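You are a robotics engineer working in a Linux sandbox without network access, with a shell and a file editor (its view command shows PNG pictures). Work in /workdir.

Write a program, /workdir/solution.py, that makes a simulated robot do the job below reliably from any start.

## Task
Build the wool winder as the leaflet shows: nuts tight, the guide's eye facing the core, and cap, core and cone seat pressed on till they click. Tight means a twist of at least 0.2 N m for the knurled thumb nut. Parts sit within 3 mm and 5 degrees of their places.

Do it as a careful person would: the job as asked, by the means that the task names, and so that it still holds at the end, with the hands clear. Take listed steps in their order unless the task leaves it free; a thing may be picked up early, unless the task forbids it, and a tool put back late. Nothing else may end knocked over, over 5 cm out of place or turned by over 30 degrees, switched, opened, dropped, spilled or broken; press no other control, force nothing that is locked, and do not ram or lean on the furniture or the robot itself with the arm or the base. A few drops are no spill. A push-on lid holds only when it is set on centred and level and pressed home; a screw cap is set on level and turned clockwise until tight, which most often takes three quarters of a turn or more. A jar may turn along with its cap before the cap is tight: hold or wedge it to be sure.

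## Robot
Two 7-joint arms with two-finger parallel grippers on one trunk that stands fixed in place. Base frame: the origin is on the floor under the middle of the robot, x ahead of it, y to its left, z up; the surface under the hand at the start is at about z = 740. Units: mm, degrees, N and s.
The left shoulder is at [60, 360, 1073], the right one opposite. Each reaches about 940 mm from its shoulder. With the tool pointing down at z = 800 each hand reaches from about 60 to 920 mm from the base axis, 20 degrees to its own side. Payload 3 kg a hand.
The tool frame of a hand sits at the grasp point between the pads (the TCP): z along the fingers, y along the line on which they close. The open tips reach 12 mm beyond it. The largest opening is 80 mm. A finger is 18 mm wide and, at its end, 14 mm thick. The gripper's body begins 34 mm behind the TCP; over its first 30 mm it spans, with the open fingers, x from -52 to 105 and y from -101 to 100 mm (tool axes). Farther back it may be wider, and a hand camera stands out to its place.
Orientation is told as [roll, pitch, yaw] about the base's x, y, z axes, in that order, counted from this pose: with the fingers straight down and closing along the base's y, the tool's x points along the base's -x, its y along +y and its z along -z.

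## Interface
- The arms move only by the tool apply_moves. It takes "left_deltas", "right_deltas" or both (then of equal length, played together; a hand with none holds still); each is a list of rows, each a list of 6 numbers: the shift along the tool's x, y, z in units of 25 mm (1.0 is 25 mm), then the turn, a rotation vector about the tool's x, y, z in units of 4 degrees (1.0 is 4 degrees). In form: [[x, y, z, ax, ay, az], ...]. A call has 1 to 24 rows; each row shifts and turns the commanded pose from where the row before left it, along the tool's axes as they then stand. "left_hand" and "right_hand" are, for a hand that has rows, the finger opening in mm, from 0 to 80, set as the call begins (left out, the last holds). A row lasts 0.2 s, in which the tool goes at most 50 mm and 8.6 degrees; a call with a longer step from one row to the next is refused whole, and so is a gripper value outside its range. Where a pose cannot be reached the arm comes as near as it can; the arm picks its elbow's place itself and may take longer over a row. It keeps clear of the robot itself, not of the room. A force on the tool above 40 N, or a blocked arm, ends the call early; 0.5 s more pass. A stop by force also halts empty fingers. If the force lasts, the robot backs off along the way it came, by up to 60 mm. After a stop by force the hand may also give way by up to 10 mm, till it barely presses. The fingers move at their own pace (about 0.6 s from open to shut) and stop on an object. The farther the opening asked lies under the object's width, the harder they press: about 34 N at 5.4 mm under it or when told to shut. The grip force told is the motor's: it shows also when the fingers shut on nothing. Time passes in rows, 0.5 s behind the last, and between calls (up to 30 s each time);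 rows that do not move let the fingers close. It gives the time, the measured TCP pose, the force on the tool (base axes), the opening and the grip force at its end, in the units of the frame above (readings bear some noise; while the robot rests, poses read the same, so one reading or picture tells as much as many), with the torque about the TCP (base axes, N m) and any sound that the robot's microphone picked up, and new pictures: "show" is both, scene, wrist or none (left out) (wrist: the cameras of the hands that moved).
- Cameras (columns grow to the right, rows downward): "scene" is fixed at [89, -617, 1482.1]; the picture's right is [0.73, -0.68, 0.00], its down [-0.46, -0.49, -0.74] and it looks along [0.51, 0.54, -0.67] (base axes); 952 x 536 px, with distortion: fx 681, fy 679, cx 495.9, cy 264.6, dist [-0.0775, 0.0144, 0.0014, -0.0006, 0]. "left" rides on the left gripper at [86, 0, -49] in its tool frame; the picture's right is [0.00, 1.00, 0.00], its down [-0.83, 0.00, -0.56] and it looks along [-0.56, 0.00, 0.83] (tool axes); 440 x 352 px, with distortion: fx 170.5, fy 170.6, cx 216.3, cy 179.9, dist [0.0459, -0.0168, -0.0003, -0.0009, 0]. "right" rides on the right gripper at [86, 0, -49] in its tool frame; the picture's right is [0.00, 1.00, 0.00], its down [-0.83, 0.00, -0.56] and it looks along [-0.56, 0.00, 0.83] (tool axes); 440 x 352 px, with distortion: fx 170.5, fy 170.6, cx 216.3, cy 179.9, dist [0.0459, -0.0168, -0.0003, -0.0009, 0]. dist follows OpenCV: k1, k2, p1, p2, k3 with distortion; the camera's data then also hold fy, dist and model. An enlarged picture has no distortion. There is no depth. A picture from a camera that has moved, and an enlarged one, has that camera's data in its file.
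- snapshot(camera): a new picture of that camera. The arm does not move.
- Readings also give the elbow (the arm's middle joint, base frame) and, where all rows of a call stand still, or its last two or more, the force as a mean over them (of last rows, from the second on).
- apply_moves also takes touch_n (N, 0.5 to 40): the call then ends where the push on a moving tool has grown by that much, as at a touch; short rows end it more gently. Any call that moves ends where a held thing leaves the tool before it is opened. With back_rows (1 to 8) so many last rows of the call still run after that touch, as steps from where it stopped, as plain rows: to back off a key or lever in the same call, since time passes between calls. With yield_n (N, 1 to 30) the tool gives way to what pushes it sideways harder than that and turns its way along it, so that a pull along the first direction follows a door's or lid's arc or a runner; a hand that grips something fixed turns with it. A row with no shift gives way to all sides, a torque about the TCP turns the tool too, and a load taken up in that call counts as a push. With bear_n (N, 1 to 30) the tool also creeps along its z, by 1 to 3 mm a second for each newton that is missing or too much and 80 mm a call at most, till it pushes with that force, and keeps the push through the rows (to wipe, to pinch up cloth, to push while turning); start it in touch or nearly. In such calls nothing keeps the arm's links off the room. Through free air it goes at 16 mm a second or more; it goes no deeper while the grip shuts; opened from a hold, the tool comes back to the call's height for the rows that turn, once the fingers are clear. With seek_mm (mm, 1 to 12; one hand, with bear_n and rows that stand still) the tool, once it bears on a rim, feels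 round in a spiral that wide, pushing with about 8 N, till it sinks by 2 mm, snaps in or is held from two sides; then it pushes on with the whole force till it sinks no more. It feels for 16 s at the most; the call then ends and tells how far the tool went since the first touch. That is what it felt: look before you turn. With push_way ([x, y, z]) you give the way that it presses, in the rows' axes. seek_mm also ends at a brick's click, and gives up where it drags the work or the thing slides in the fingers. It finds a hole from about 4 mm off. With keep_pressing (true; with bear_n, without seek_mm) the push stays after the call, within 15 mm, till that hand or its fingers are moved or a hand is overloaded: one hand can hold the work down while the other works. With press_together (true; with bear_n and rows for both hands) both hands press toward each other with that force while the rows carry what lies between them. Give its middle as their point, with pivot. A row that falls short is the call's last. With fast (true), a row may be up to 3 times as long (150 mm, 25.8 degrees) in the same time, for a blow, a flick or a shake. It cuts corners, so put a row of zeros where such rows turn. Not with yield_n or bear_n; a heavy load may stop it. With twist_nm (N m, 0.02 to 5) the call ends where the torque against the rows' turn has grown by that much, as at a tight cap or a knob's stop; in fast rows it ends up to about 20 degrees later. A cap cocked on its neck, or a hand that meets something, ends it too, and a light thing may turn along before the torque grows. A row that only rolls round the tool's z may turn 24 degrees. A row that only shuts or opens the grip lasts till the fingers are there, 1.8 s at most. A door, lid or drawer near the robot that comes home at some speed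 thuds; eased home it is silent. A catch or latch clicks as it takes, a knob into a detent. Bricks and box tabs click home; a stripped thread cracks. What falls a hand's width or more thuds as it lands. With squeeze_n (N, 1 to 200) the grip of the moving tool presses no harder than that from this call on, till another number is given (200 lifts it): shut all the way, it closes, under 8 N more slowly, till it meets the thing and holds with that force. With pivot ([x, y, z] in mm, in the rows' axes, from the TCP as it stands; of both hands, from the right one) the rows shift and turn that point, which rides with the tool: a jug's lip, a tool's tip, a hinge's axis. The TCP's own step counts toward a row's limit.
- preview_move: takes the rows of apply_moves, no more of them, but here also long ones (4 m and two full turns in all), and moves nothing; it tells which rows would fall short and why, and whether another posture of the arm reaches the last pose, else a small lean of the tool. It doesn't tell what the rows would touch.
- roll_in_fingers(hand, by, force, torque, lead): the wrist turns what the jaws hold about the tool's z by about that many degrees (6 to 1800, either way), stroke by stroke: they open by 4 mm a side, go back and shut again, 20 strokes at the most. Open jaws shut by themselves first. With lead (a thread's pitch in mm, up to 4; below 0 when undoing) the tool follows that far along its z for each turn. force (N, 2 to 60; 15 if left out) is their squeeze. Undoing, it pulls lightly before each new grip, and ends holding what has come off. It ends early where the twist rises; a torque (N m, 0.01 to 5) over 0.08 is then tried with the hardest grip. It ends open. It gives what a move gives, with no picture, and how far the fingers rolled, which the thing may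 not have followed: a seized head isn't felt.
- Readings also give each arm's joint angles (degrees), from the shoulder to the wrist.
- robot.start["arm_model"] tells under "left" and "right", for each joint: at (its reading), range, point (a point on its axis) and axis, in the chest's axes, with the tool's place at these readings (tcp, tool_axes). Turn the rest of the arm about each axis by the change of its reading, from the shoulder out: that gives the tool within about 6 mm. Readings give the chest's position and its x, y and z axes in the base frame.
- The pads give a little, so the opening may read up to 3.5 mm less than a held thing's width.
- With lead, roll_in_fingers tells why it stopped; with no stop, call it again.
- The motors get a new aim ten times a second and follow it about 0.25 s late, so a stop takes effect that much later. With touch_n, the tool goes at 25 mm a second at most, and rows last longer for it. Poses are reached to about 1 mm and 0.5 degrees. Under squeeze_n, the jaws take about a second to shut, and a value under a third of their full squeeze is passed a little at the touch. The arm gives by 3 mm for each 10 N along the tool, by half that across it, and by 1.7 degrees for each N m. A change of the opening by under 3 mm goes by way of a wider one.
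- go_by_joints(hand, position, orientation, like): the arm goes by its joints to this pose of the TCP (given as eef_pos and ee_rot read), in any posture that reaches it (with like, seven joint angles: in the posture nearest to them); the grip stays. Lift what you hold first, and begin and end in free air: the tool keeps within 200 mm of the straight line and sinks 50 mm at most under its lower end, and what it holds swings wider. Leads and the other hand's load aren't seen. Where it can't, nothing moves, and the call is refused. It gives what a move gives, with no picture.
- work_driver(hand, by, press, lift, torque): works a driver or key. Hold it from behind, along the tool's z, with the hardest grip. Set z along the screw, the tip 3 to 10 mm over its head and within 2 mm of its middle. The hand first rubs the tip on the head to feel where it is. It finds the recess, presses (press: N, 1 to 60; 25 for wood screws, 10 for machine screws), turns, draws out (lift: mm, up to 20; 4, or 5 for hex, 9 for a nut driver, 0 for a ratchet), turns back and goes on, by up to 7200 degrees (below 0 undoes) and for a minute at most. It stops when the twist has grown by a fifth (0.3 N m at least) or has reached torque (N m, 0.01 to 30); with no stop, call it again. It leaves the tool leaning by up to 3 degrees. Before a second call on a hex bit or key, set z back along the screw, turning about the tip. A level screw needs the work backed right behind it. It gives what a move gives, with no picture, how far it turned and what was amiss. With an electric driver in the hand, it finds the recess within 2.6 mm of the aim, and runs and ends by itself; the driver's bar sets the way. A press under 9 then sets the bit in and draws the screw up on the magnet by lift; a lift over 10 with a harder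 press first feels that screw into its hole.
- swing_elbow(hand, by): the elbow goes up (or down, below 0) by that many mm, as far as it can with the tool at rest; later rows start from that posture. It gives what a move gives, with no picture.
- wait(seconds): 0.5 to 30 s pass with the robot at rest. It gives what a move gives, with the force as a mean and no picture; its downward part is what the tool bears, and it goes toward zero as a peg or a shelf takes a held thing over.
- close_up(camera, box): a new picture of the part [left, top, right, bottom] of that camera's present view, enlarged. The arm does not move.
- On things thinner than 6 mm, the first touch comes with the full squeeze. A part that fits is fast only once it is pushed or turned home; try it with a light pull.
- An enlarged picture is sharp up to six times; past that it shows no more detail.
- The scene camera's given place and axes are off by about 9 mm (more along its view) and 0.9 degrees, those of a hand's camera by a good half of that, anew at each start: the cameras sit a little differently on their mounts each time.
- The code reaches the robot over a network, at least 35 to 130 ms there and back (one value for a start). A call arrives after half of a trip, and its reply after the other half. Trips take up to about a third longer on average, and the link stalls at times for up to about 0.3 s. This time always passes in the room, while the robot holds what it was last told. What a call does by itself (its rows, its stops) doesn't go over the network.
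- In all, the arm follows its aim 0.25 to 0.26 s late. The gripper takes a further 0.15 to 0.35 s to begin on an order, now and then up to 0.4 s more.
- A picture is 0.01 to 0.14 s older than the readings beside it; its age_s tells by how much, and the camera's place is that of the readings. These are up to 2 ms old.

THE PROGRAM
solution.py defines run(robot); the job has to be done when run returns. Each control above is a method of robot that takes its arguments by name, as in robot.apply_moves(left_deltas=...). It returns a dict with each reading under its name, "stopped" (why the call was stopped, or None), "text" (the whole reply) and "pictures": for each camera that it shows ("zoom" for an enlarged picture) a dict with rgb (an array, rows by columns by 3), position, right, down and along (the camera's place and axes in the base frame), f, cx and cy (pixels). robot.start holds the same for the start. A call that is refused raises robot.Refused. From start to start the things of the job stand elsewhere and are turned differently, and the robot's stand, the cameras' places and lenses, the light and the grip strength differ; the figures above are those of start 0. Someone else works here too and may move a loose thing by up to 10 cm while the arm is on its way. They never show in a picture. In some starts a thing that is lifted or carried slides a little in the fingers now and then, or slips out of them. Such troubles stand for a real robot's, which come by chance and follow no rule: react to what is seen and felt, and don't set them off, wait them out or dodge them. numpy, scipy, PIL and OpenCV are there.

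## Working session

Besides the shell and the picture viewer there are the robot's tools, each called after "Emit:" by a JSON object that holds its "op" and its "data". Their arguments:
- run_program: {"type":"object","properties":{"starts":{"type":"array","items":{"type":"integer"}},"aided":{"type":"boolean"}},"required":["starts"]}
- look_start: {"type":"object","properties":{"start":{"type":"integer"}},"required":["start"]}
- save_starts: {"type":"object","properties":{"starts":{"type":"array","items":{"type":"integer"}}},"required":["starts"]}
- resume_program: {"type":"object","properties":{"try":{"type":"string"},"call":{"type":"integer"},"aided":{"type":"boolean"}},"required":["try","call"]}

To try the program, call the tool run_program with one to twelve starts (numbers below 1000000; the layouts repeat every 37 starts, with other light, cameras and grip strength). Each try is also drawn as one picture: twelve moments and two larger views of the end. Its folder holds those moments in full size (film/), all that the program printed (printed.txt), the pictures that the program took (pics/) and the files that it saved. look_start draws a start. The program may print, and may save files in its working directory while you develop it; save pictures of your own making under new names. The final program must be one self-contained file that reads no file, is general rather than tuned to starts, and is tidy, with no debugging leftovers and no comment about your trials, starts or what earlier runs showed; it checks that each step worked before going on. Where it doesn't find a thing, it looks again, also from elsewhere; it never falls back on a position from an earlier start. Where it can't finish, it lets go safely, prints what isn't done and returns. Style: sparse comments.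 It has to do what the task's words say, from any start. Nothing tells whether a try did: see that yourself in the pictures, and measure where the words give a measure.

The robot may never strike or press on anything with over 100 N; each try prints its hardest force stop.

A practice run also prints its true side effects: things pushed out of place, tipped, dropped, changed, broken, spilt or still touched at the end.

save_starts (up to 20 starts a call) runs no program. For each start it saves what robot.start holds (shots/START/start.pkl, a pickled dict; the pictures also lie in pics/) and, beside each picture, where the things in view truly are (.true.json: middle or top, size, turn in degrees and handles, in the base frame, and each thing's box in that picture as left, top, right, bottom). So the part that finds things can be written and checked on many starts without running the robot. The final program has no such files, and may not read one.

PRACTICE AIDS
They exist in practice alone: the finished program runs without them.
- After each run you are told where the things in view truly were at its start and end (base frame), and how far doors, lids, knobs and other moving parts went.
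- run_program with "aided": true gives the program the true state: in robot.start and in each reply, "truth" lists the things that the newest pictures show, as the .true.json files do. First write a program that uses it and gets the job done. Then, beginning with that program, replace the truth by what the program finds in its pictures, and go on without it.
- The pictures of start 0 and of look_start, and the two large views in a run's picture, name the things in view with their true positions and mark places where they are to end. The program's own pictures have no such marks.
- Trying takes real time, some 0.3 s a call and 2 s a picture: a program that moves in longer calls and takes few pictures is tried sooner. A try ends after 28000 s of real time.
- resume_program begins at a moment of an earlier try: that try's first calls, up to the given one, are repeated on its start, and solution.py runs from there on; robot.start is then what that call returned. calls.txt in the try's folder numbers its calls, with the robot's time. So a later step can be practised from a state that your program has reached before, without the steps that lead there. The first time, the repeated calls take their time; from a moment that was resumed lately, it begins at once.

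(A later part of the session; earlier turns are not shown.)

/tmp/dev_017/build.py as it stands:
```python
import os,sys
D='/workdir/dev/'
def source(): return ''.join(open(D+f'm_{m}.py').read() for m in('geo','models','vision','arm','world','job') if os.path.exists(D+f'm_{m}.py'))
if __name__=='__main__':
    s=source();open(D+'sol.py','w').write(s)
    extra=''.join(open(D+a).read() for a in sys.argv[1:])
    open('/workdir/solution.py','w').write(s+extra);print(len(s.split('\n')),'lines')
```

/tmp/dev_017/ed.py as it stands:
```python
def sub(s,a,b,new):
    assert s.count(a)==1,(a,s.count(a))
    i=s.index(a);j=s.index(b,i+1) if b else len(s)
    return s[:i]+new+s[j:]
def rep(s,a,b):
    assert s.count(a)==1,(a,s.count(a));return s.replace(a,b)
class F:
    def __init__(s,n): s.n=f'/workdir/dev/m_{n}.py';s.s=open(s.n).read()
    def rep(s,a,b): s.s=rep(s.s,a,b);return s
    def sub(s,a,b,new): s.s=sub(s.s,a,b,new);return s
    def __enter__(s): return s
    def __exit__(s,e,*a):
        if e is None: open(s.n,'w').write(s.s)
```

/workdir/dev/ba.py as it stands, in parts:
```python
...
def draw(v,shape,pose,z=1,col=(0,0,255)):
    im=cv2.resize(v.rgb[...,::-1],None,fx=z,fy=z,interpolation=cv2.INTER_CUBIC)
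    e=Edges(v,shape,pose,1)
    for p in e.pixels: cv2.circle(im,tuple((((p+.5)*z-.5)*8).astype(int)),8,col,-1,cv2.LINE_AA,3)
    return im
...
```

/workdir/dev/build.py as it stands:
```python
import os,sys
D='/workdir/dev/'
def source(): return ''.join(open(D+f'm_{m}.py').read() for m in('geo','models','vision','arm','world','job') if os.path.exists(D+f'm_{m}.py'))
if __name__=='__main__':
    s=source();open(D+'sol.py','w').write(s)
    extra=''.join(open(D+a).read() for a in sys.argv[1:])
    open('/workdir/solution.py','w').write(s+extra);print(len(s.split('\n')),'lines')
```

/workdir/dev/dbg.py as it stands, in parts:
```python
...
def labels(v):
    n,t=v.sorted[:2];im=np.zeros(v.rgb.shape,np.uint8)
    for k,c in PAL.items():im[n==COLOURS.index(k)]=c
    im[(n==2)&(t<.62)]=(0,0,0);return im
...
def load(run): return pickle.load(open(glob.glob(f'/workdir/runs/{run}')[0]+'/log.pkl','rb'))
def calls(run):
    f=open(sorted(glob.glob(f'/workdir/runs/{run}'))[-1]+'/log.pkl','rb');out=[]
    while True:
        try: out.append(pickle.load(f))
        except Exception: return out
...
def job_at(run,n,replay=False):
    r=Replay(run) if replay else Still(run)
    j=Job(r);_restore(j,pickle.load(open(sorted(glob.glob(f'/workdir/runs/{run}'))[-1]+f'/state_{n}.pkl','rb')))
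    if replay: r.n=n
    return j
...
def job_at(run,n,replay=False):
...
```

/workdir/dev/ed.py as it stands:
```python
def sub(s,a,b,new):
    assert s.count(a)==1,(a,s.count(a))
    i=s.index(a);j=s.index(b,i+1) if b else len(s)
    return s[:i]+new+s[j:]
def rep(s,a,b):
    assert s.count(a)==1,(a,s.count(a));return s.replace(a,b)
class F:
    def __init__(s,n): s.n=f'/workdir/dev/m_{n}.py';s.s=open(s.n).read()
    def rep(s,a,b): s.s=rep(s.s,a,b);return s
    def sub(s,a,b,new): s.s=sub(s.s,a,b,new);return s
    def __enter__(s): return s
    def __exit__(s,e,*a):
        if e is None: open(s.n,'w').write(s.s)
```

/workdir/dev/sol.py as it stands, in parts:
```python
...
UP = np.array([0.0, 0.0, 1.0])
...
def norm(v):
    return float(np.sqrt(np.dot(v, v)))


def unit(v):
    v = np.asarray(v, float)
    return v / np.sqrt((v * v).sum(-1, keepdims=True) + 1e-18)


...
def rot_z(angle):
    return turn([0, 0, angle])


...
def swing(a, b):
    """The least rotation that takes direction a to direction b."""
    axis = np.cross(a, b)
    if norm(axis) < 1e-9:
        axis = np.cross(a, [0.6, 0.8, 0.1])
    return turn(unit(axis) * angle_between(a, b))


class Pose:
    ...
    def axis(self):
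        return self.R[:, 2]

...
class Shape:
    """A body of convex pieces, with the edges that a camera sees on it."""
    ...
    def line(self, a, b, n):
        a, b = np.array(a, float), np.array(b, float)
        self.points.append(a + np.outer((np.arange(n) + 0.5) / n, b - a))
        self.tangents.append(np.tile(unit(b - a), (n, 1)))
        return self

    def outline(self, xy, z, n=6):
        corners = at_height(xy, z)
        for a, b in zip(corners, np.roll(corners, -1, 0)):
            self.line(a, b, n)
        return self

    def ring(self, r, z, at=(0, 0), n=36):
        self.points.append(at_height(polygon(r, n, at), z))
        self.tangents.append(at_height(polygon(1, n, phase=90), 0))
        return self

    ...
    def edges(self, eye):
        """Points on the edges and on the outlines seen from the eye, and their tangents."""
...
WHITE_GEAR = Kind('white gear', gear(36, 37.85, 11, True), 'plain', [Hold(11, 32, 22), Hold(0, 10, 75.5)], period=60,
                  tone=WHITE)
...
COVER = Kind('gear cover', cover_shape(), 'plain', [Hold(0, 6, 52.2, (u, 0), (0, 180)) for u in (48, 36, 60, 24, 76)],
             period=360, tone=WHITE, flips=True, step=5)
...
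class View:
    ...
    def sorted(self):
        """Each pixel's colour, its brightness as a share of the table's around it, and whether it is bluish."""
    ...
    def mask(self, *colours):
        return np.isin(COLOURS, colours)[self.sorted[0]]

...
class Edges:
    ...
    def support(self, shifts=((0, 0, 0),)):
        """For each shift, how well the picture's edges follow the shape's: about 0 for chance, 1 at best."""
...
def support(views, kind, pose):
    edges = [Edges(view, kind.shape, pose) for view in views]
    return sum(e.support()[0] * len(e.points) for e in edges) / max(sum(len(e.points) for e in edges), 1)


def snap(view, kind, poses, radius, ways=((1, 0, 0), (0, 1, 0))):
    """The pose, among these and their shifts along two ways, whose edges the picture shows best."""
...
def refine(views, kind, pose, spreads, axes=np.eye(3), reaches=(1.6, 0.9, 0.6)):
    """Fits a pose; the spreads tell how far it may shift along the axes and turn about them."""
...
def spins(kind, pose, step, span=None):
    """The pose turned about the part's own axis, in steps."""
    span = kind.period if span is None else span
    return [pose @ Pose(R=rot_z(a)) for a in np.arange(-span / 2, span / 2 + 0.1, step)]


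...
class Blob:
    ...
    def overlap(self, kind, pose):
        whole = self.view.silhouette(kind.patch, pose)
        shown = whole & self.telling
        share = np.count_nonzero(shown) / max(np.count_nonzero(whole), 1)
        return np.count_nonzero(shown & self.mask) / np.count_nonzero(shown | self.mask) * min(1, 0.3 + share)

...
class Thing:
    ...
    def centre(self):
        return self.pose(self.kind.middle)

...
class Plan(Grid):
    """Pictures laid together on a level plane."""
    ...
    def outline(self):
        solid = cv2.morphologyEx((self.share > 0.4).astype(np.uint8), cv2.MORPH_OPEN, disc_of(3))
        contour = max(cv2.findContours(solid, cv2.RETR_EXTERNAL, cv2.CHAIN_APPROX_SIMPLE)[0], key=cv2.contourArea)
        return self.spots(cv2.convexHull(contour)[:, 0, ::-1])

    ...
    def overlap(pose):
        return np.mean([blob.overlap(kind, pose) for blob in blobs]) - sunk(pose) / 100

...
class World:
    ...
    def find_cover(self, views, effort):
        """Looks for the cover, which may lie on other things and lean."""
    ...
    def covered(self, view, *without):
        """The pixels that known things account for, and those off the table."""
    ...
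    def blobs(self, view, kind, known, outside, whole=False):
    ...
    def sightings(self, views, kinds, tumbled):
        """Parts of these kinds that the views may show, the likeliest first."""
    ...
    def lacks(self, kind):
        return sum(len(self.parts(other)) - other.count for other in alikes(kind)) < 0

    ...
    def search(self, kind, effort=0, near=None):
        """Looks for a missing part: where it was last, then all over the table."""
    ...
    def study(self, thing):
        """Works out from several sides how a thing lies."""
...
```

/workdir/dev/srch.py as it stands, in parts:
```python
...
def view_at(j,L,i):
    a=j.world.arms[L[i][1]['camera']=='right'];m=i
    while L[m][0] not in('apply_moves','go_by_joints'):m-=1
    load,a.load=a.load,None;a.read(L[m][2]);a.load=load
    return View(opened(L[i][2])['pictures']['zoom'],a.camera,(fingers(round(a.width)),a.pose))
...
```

View /tmp/a.png

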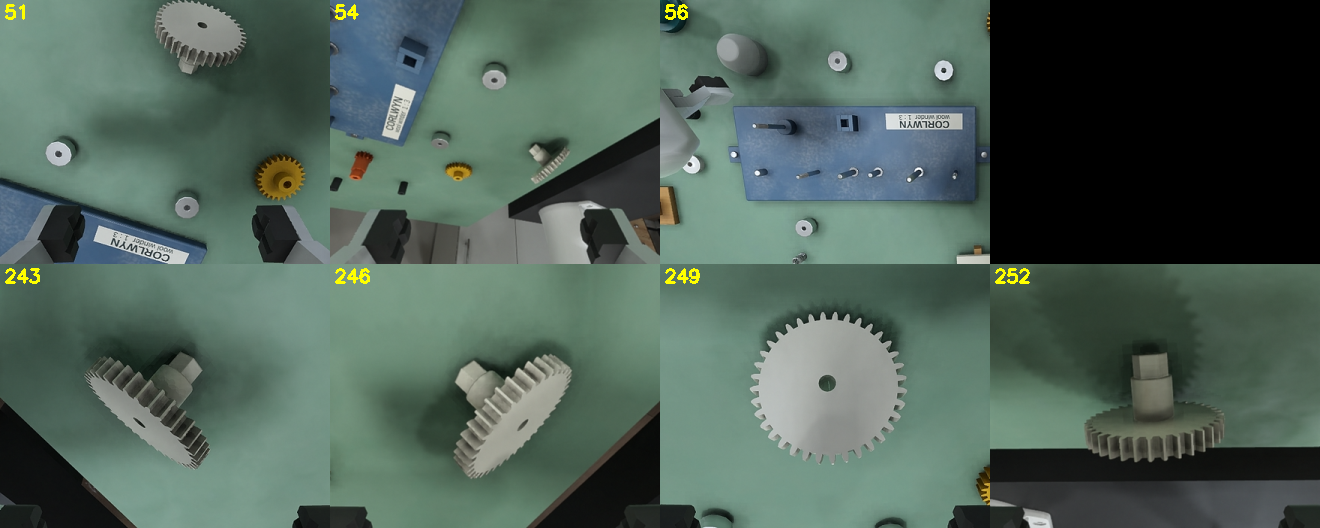

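```bash
cd /workdir/dev; export OMP_NUM_THREADS=1 OPENBLAS_NUM_THREADS=1; cat srch.py tstudy.py | head -60; python - <<'E'
import glob,re,numpy as np
out=[]
for f in glob.glob('/workdir/runs/02[2-8]_*/notes.txt'):
    kind=''
    for l in open(f):
        m=re.search(r'grasp \w+ ([a-z ]+) tcp',l)
        if m:kind=m[1]
        m=re.search(r' load \(.*\) \[(.*?)\] \[(.*?)\]',l)
        if m:
            d=np.array(m[1].split(),float);a=np.array(m[2].split(),float)
            out.append((np.linalg.norm(d),kind,d,a,f.split('/')[3]))
print(len(out))
for o in sorted(out,key=lambda o:-o[0])[:32]:print(*o[1:])
E
```

```text
"srch.py run state kindname pic pic..: sightings in these pictures"
from dbg import *
def view_at(j,L,i):
    a=j.world.arms[L[i][1]['camera']=='right'];m=i
    while L[m][0] not in('apply_moves','go_by_joints'):m-=1
    load,a.load=a.load,None;a.read(L[m][2]);a.load=load
    return View(opened(L[i][2])['pictures']['zoom'],a.camera,(fingers(round(a.width)),a.pose))
if __name__=='__main__':
    run,n=sys.argv[1],int(sys.argv[2]);j=job_at(run,n);w=j.world;L=calls(run)
    kinds=[k for k in PARTS if w.lacks(k)];print([k.name for k in kinds])
    V=[view_at(j,L,int(i)) for i in sys.argv[3:]]
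    for vs in (V[:1],V):
        t0=time.time()
        for t in w.sightings(vs,kinds,True)[:7]: print(len(vs),t.kind.name,t.centre,t.pose.axis,np.round(t.scores[t.kind],2),'overlap %.2f'%t.blob.overlap(t.kind,t.pose),[o.kind.name for o in w.parts() if o.accounts_for(t)])
        print(round(time.time()-t0,1),'s')
from dbg import *
import sol
from dbg import _restore
S=pickle.load(open('studies.pkl','rb'));robot=Still('023_start51')
def setup(x):
    j=Job(robot);_restore(j,x['state']);w=j.world;t=x['truth'];kind=NAMES[t['name']];c=np.array(t['centre'])
    for a in w.arms:a.load=None
    w.things=[o for o in w.things if not(o.kind in PARTS and not o.seat and (norm(o.centre-c)<(45 if kind is CRANK else 15) or o.kind is kind and kind.count==1)) and not(o.kind is kind and kind.count==1)]
    V=[]
    for side,r,p in x['reads']:
        a=w.arms[side=='right'];a.read(r);V.append(View({**p,'rgb':cv2.imdecode(p['rgb'],1)},a.camera,(fingers(round(a.width)),a.pose)))
    thing=Thing(kind,Pose(c-kind.middle));w.things.append(thing);blobs=[]
    for view in V:
        for whole in {False,kind is CRANK}:
            patches = [(norm(blob.centre - view.project(thing.centre)) / view.scale(thing.centre), blob) for blob in w.blobs(view, kind, *w.covered(view, thing), whole)]
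            blobs += [blob for off, blob in sorted(patches, key=by_first)[:1] if off < kind.radius + 15]
    w.shade(V,thing);return kind,c,V,blobs
if __name__=='__main__':
  for i,x in enumerate(S):
    if len(sys.argv)>1 and not any(a==str(i) or a in x["truth"]["name"] for a in sys.argv[1:]):continue
    kind,c,V,blobs=setup(x)
    if len({b.view for b in blobs})<2: print(i,x['run'],x['n'],kind.name,'no blobs');continue
    t0=time.process_time();fit,pose=fit_freely(blobs,kind);tilt=angle_between(pose.axis,UP);e=norm(pose(kind.middle)-c)
    dt=min(abs(tilt-x['truth']['tilt']),abs(180-tilt-x['truth']['tilt']) if kind.flips else 999)
    print(i,x['run'],x['n'],kind.name,'tilt',x['truth']['tilt'],'fit %.2f err %.1f dtilt %.0f  %.1fs'%(fit/kind.clarity,e,dt,time.process_time()-t0),'BAD' if e>4.5 or dt>8 or fit<.4*kind.clarity else '',flush=True)
1262
yarn guide [-4.607e+01 -3.000e-02 -4.041e+01] [-4.00e-02 -7.22e+01 -5.00e-02] 024_start37
white gear [ 7.09 -0.07 14.22] [ 0.09 -0.1  -0.31] 027_start83
orange gear [ 7.27 -0.26 11.14] [-0.38 39.29  0.76] 025_start55
cone seat [-0.5   0.21 12.78] [-0.18  0.23  0.  ] 028_start125
crank [ 8.1  -0.32  3.81] [-0.08 -7.9   0.17] 023_start39
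tension spring [-7.59 -0.07  4.26] [-0.56  1.18 -0.83] 027_start74
spacer [3.55 0.08 7.87] [ 0.   -7.55  0.  ] 022_start18
yarn guide [-7.47 -0.46  4.11] [ 0.15  0.31 -0.07] 024_start42
yellow gear [-3.13 -0.09 -7.23] [-0.13 -0.15 -1.12] 027_start92
tension spring [-1.28  0.15  7.63] [ 0.19  3.74 -0.09] 023_start50
yellow gear [-7.51  0.43 -1.72] [ 0.19 -4.46  0.26] 025_start56
yarn guide [ 7.    0.6  -0.62] [-0.02  1.1  -0.17] 023_start52
tension spring [-5.59  0.02 -4.25] [-0.17 15.99  0.05] 023_start50
gear cover [ 0.66 -0.15  6.27] [ 0.09 -0.28 -0.02] 023_start42
yellow gear [ 1.87 -0.14 -6.02] [ 0.12 -0.31 -0.05] 026_start47
core [ 0.02 -0.05  6.14] [ 0.26 -0.26  0.  ] 027_start74
core [ 0.38 -0.35  6.  ] [ 0.11 -0.07 -0.  ] 028_start121
yellow gear [2.22 0.33 5.47] [-0.23  2.42  1.44] 028_start125
yellow gear [ 1.21  0.57 -5.36] [ 0.15 -0.3  -0.89] 026_start56
tension spring [-5.05  0.06  1.01] [  0.45 -12.29   0.46] 023_start15
gear cover [-0.52 -0.04  4.92] [-0.04  0.11  0.02] 025_start46
yellow gear [-2.81  0.23 -4.05] [ 0.14 -0.44 -1.13] 027_start92
orange gear [2.22 0.21 4.31] [ 0.2   0.68 -0.58] 028_start121
yarn guide [-4.51  0.36  1.55] [ 0.06 -4.27  0.09] 026_start55
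thumb nut [-0.59 -0.37  4.58] [-0.   -0.28 -0.  ] 027_start48
white gear [ 2.38  0.54 -3.25] [ 0.77 -0.02  0.55] 027_start81
tension spring [-3.93 -0.07  0.93] [ 0.05  2.36 -0.  ] 024_start41
yarn guide [-2.07 -0.49  3.41] [-0.09 -2.78 -0.75] 024_start37
tension spring [-3.43  0.17  2.04] [0.02 0.59 0.  ] 022_start7
tension spring [-2.34 -0.08  3.22] [-4.000e-02 -1.996e+01 -1.000e-02] 027_start48
tension disc [-1.02  0.42  3.68] [-0.12 -0.04  0.  ] 025_start55
gear cover [ 3.18 -0.12  2.1 ] [-0.03 -0.61  0.31] 023_start51
```

```bash
cd /workdir/dev; export OMP_NUM_THREADS=1 OPENBLAS_NUM_THREADS=1; ls ../runs/028_start116/state*; python build.py hook.py >/dev/null; python srch.py 028_start116 46 51 54; python tstudy.py gear > /tmp/g_old.txt; cat /tmp/g_old.txt
python - <<'E'
from ed import F
with F('geo') as f:
    f.rep("        self.wire = None\n","        self.wire = self.underside = None\n")
    f.rep("""        if self.wire:
""","""        if self.underside and eye[2] < 0:
            edges.append(self.underside.fixed_edges)
        if self.wire:
""")
with F('models') as f:
    f.rep("""    for k in range(teeth):
        Q = rot_z(360 * k / teeth)
        for side in (1, -1):
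            shape.line(Q @ [tip - 3.2, side * 1.58, 10], Q @ [tip - 0.3, side * 0.83, 10], 2)
        shape.line(Q @ [tip, -0.83, 10], Q @ [tip, 0.83, 10], 1)
""","""    shape.underside = Shape().ring(4.05, 0, n=24)
    for k, (face, z) in itertools.product(range(teeth), ((shape, 10), (shape.underside, 0))):
        Q = rot_z(360 * k / teeth)
        for side in (1, -1):
            face.line(Q @ [tip - 3.2, side * 1.58, z], Q @ [tip - 0.3, side * 0.83, z], 2)
        face.line(Q @ [tip, -0.83, z], Q @ [tip, 0.83, z], 1)
""")
with F('world') as f:
    f.rep("(3 if near else 14 if arm.load else 22)","(3 if near else 20)")
E
python build.py hook.py;  python srch.py 028_start116 46 51 54; python tstudy.py gear
```

```text
../runs/028_start116/state_160.pkl
../runs/028_start116/state_252.pkl
../runs/028_start116/state_35.pkl
../runs/028_start116/state_46.pkl
../runs/028_start116/state_68.pkl
[]
0.1 s
0.1 s
11 018_start2 75 orange gear tilt 97 fit 0.58 err 0.6 dtilt 0  0.9s 
12 018_start2 115 orange gear tilt 97 fit 0.55 err 0.5 dtilt 0  1.0s 
83 023_start41 77 orange gear tilt 0 fit 0.58 err 0.7 dtilt 0  0.9s 
93 023_start51 102 orange gear tilt 0 fit 0.70 err 0.7 dtilt 1  0.5s 
2414 lines
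[]
0.0 s
0.1 s
11 018_start2 75 orange gear tilt 97 fit 0.60 err 0.7 dtilt 0  1.1s 
12 018_start2 115 orange gear tilt 97 fit 0.58 err 0.4 dtilt 0  1.1s 
83 023_start41 77 orange gear tilt 0 fit 0.58 err 0.7 dtilt 0  1.1s 
93 023_start51 102 orange gear tilt 0 fit 0.70 err 0.7 dtilt 1  0.6s 
```

```bash
cd /workdir/dev; export OMP_NUM_THREADS=1 OPENBLAS_NUM_THREADS=1; cat > tgear.py <<'E'
from srch import *
import sol
def test(run,n,kind,search,studies,c):
    j=job_at(run,n);w=j.world;L=calls(run)
    for a in w.arms:a.load=None
    w.things=[t for t in w.things if t.kind is not kind]
    V=[view_at(j,L,i) for i in search]
    for vs in (V[:1],V[1:2],V):
        print(run,'sight',len(vs),[(t.centre.round(0),t.pose.axis.round(1),round(t.scores[kind],2),round(t.blob.overlap(kind,t.pose),2)) for t in w.sightings(vs,[kind],True)[:2]])
    for idx in studies:
        t=Thing(kind,Pose(np.array(c)-kind.middle));w.things.append(t)
        it=iter([view_at(j,L,i) for i in idx]);w.visit=lambda *a,**k:next(it)
        try: w.study(t)
        except StopIteration: print('ran out')
        w.things.remove(t)
L=calls('028_start116');P=lambda run,a,b:[i for i,x in enumerate(calls(run)) if a<=i<=b and x[0]=='close_up']
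test('028_start116',46,WHITE_GEAR,[51,54],[P('028_start116',0,227)[-4:],[243,246,249,252]],[327,136,761])
p=P('028_start121',45,58);print(p)
test('028_start121',35+1,WHITE_GEAR,p[:2],[p[-3:]+p[-1:]],[320,215,761])
p=P('027_start83',61,69);print(p)
test('027_start83',61,WHITE_GEAR,p[:2],[P('027_start83',0,k)[-4:] for k in (79,107,118)],[741,158,761])
E
python tgear.py
```

```text
028_start116 sight 1 []
028_start116 sight 1 []
028_start116 sight 2 []
study [('white gear', 0.12), ('white gear', 0.54)] [327.47 135.81 760.08] [ 0.76  0.07 -0.65]
study [('white gear', 0.43), ('white gear', 0.45)] [327.56 136.34 760.24] [ 0.75  0.05 -0.66]
[49, 51, 54, 56, 58]
028_start121 sight 1 [(array([318., 206., 776.]), array([ 0.5, -0.9, -0. ]), np.float64(0.59), np.float64(0.71))]
028_start121 sight 1 [(array([321., 217., 761.]), array([ 0.6, -0.5, -0.6]), np.float64(0.64), np.float64(0.91)), (array([320., 234., 762.]), array([0., 0., 1.]), np.float64(0.5), np.float64(0.82))]
028_start121 sight 2 [(array([321., 217., 761.]), array([ 0.6, -0.5, -0.6]), np.float64(0.53), np.float64(0.91)), (array([320., 234., 762.]), array([0., 0., 1.]), np.float64(0.44), np.float64(0.82))]Traceback (most recent call last):
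  File "/workdir/dev/tgear.py", line 19, in <module>
    test('028_start121',35+1,WHITE_GEAR,p[:2],[p[-3:]+p[-1:]],[320,215,761])
    ~~~~^^^^^^^^^^^^^^^^^^^^^^^^^^^^^^^^^^^^^^^^^^^^^^^^^^^^^^^^^^^^^^^^^^^^
  File "/workdir/dev/tgear.py", line 13, in test
    try: w.study(t)
         ~~~~~~~^^^
  File "/workdir/dev/sol.py", line 1615, in study
    fit, pose = fit_freely(last + blobs, kind)
                ~~~~~~~~~~^^^^^^^^^^^^^^^^^^^^
  File "/workdir/dev/sol.py", line 1191, in fit_freely
    starts = best(orientations(kind), 6) + best(lying(kind, 12), 4)
             ~~~~^^^^^^^^^^^^^^^^^^^^^^^
  File "/workdir/dev/sol.py", line 1168, in best
    poses = [pose for _, pose in sorted(map(centred, poses), key=by_first)[-keep * count:]]
                                 ~~~~~~^^^^^^^^^^^^^^^^^^^^^^^^^^^^^^^^^^^
  File "/workdir/dev/sol.py", line 1162, in centred
    pose = pose.shifted(centre - meeting_point(eyes, [centre_of(mask) for mask in shown]))
                                 ~~~~~~~~~~~~~^^^^^^^^^^^^^^^^^^^^^^^^^^^^^^^^^^^^^^^^^^^
  File "/workdir/dev/sol.py", line 1098, in meeting_point
    return np.linalg.solve(sum(across), sum(A @ view.pose.p for A, view in zip(across, views)))
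           ~~~~~~~~~~~~~~~^^^^^^^^^^^^^^^^^^^^^^^^^^^^^^^^^^^^^^^^^^^^^^^^^^^^^^^^^^^^^^^^^^^^^
    r = gufunc(a, b, signature=signature)
    raise LinAlgError("Singular matrix")
numpy.linalg.LinAlgError: Singular matrix
```

```bash
cd /workdir/dev; export OMP_NUM_THREADS=1 OPENBLAS_NUM_THREADS=1; cat > tg2.py <<'E'
from srch import *
run='028_start116';j=job_at(run,46);w=j.world;L=calls(run);kind=WHITE_GEAR
for a in w.arms:a.load=None
w.things=[t for t in w.things if t.kind is not kind];print(w.table.round().tolist())
R=swing(UP,unit(np.array([.76,.07,-.65])));pose=Pose([327.5,135.8,760.1]-R@kind.middle,R)
V=[view_at(j,L,i) for i in (51,54,243,249,252)]
pose=snap(V[3],kind,spins(kind,pose,1.0),3,V[3].pose.R.T[:2]);pose=refine(V[2:],kind,pose,(2,2,2,3,3,3))
rows=[[],[]]
for v in V:
    k,o=w.covered(v);im=labels(v);im[k]//=2;im[o]=im[o]//3+40
    print(support([v],kind,pose),len(list(w.blobs(v,kind,k,o))))
    rows[0].append(cv2.resize(draw(v,[(kind.shape,pose)]),(400,320),interpolation=cv2.INTER_AREA));rows[1].append(cv2.resize(im,(400,320)))
cv2.imwrite('/tmp/a.png',np.vstack([np.hstack(r) for r in rows]))
E
python tg2.py
```

```text
[[317.0, 650.0], [320.0, 656.0], [324.0, 660.0], [1000.0, 664.0], [1020.0, 664.0], [1028.0, 660.0], [1031.0, 656.0], [1034.0, 650.0], [1034.0, -481.0], [1031.0, -530.0], [1028.0, -537.0], [1024.0, -540.0], [548.0, -540.0], [328.0, -537.0], [324.0, -534.0], [320.0, -526.0], [317.0, 513.0]]
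0.37271136 1
0.4407943 0
0.3987074 1
0.73633933 1
0.28621373 0
```

View /tmp/a.png

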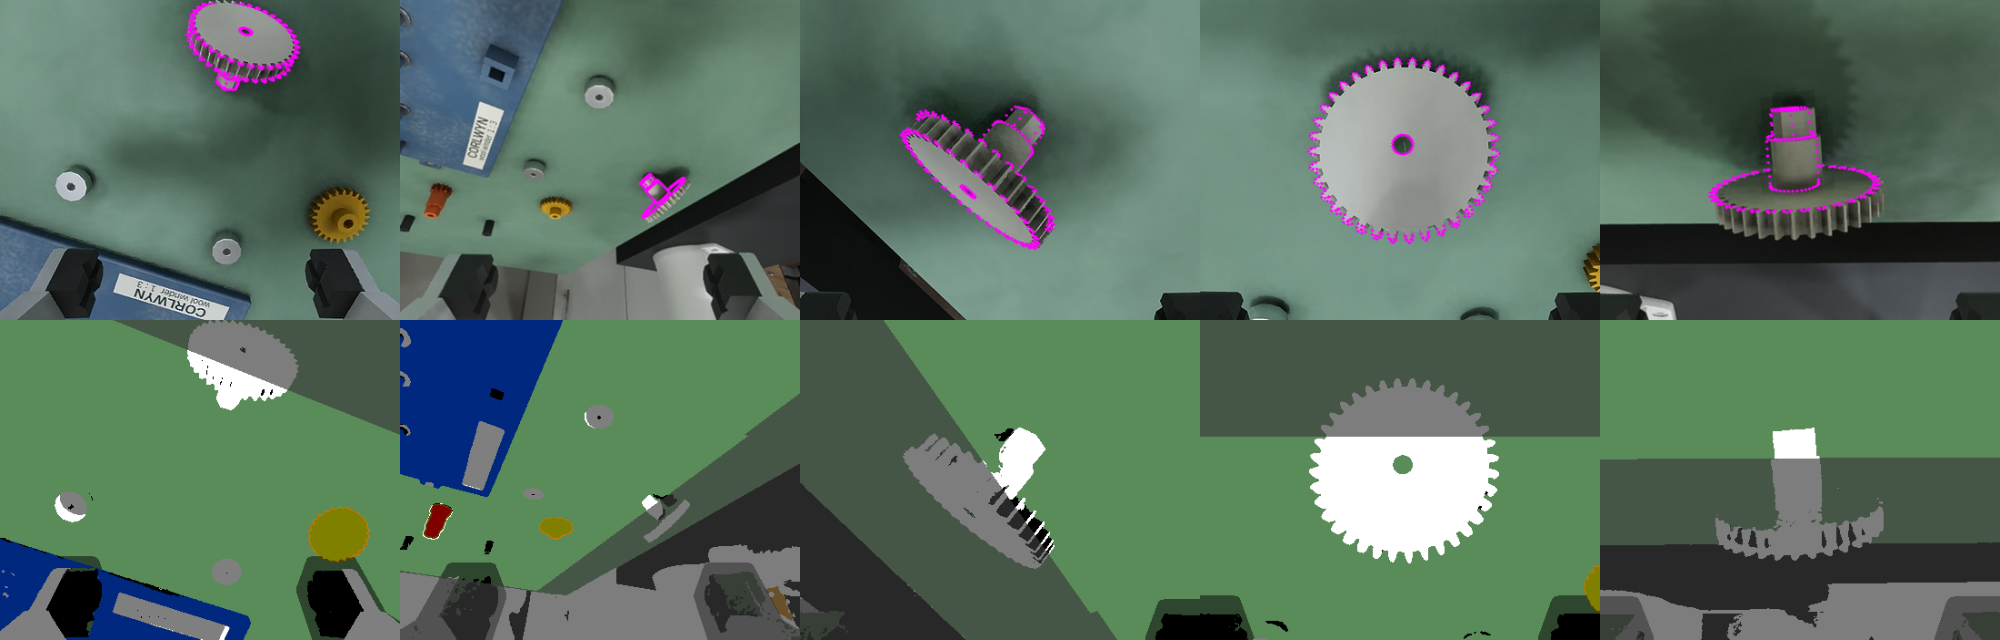

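```bash
cd /workdir/dev; export OMP_NUM_THREADS=1 OPENBLAS_NUM_THREADS=1; python - <<'E'
import glob,pickle
for d in sorted(glob.glob('/workdir/runs/028_*')):
    st=pickle.load(open(sorted(glob.glob(d+'/state_*'))[0],'rb'));print(d[-3:],st['table'].min(0),st['table'].max(0))
from ed import F
with F('world') as f:
    f.rep("""        self.table = Plan(views, 0, lambda view: view.mask('table')).outline()
        leaflet""","""        self.table = table_outline(views)
        leaflet""")
    f.rep("""def find_plate(views,""","""def table_outline(views):
    return Plan(views, 0, lambda view: view.mask('table')).outline()


def find_plate(views,""")
    f.rep("""        if self.lacks(COVER):
            self.find_cover(views, effort)
""","""        seen = table_outline(views)  # the near edge lies outside the first overview
        self.table = cv2.convexHull(np.float32(np.r_[self.table, seen[seen[:, 0] < 400]]))[:, 0]
        if self.lacks(COVER):
            self.find_cover(views, effort)
""")
E
python build.py hook.py; sed -i 's/^    for vs in (V\[:1\],V\[1:2\],V):/    seen=table_outline(V);w.table=cv2.convexHull(np.float32(np.r_[w.table, seen[seen[:, 0] < 400]]))[:, 0];print(w.table.min(0),w.table.max(0))\n&/; s/\[p\[-3:\]+p\[-1:\]\]/[p[-3:]]/' tgear.py; python tgear.py
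```

```text
111 [ 320.5 -540.5] [1045.  660.]
112 [ 320.5 -638.5] [1038.  562.]
113 [ 317.  -491.5] [1059.   712.5]
114 [ 317.  -442.5] [1041.5  758. ]
116 [ 317.  -540.5] [1034.5  663.5]
118 [ 313.5 -638.5] [1052.   558.5]
119 [ 313.5 -540.5] [1038.  660.]
121 [ 303.  -589.5] [1038.  611.]
123 [ 324.  -540.5] [1045.  660.]
125 [ 317. -593.] [1052.  611.]
126 [ 317.  -589.5] [1041.5  611. ]
128 [ 324. -642.] [1041.5  558.5]
2420 lines
[ 226.  -540.5] [1034.5  670.5]
028_start116 sight 1 [(array([328., 137., 761.]), array([ 0.8,  0.1, -0.6]), np.float64(0.68), np.float64(0.92))]
028_start116 sight 1 [(array([329., 134., 761.]), array([ 0.8,  0.1, -0.6]), np.float64(0.76), np.float64(0.71))]
028_start116 sight 2 [(array([328., 137., 761.]), array([ 0.8,  0.1, -0.6]), np.float64(0.73), np.float64(0.92))]
study [('white gear', 0.6)] [327.13 135.58 759.55] [ 0.75  0.07 -0.66]
study [('white gear', 0.5), ('white gear', 0.45), ('white gear', 0.51)] [326.96 136.22 760.56] [ 0.74  0.05 -0.67]
[49, 51, 54, 56, 58]
[ 229.5 -589.5] [1038.  611.]
028_start121 sight 1 [(array([319., 207., 776.]), array([ 0.4, -0.9,  0. ]), np.float64(0.56), np.float64(0.72))]
028_start121 sight 1 [(array([311., 232., 761.]), array([-0.2,  0.8, -0.6]), np.float64(0.55), np.float64(0.93))]
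028_start121 sight 2 [(array([311., 232., 761.]), array([-0.2,  0.8, -0.6]), np.float64(0.5), np.float64(0.93)), (array([321., 217., 761.]), array([ 0.6, -0.5, -0.6]), np.float64(0.45), np.float64(0.75))]
study [('white gear', 0.54)] [320.28 215.52 760.24] [ 0.5  -0.56 -0.66]
[63, 65, 67, 69]
[ 317.  -589.5] [1048.5  611. ]
027_start83 sight 1 [(array([764., 112., 761.]), array([-0.7,  0.4, -0.6]), np.float64(0.71), np.float64(0.71))]
027_start83 sight 1 [(array([740., 158., 761.]), array([ 0.4, -0.7, -0.7]), np.float64(1.0), np.float64(0.89)), (array([734., 172., 762.]), array([-0., -0., -1.]), np.float64(0.53), np.float64(0.87))]
027_start83 sight 2 [(array([740., 158., 761.]), array([ 0.4, -0.7, -0.7]), np.float64(0.71), np.float64(0.89)), (array([734., 173., 762.]), array([-0.,  0., -1.]), np.float64(0.47), np.float64(0.87))]
study [('white gear', 0.48), ('white gear', 0.57)] [741.   158.04 761.64] [ 0.35 -0.67 -0.66]
study [('white gear', 0.46), ('white gear', 0.18), ('white gear', 0.59)] [740.3  157.11 759.93] [ 0.34 -0.67 -0.66]
study [('white gear', 0.67)] [740.81 158.44 760.91] [ 0.34 -0.67 -0.66]
```

```bash
cd /workdir/dev; export OMP_NUM_THREADS=1 OPENBLAS_NUM_THREADS=1; python - <<'E'
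from ed import F
with F('world') as f:
    f.rep("(-50, 60), (130, 20)","(-85, 60), (130, 20)")
E
python final.py; python build.py hook.py
```

```text
unused def press 2242
unused def screw 2278
unused var spent 857
2388 lines
2420 lines
```

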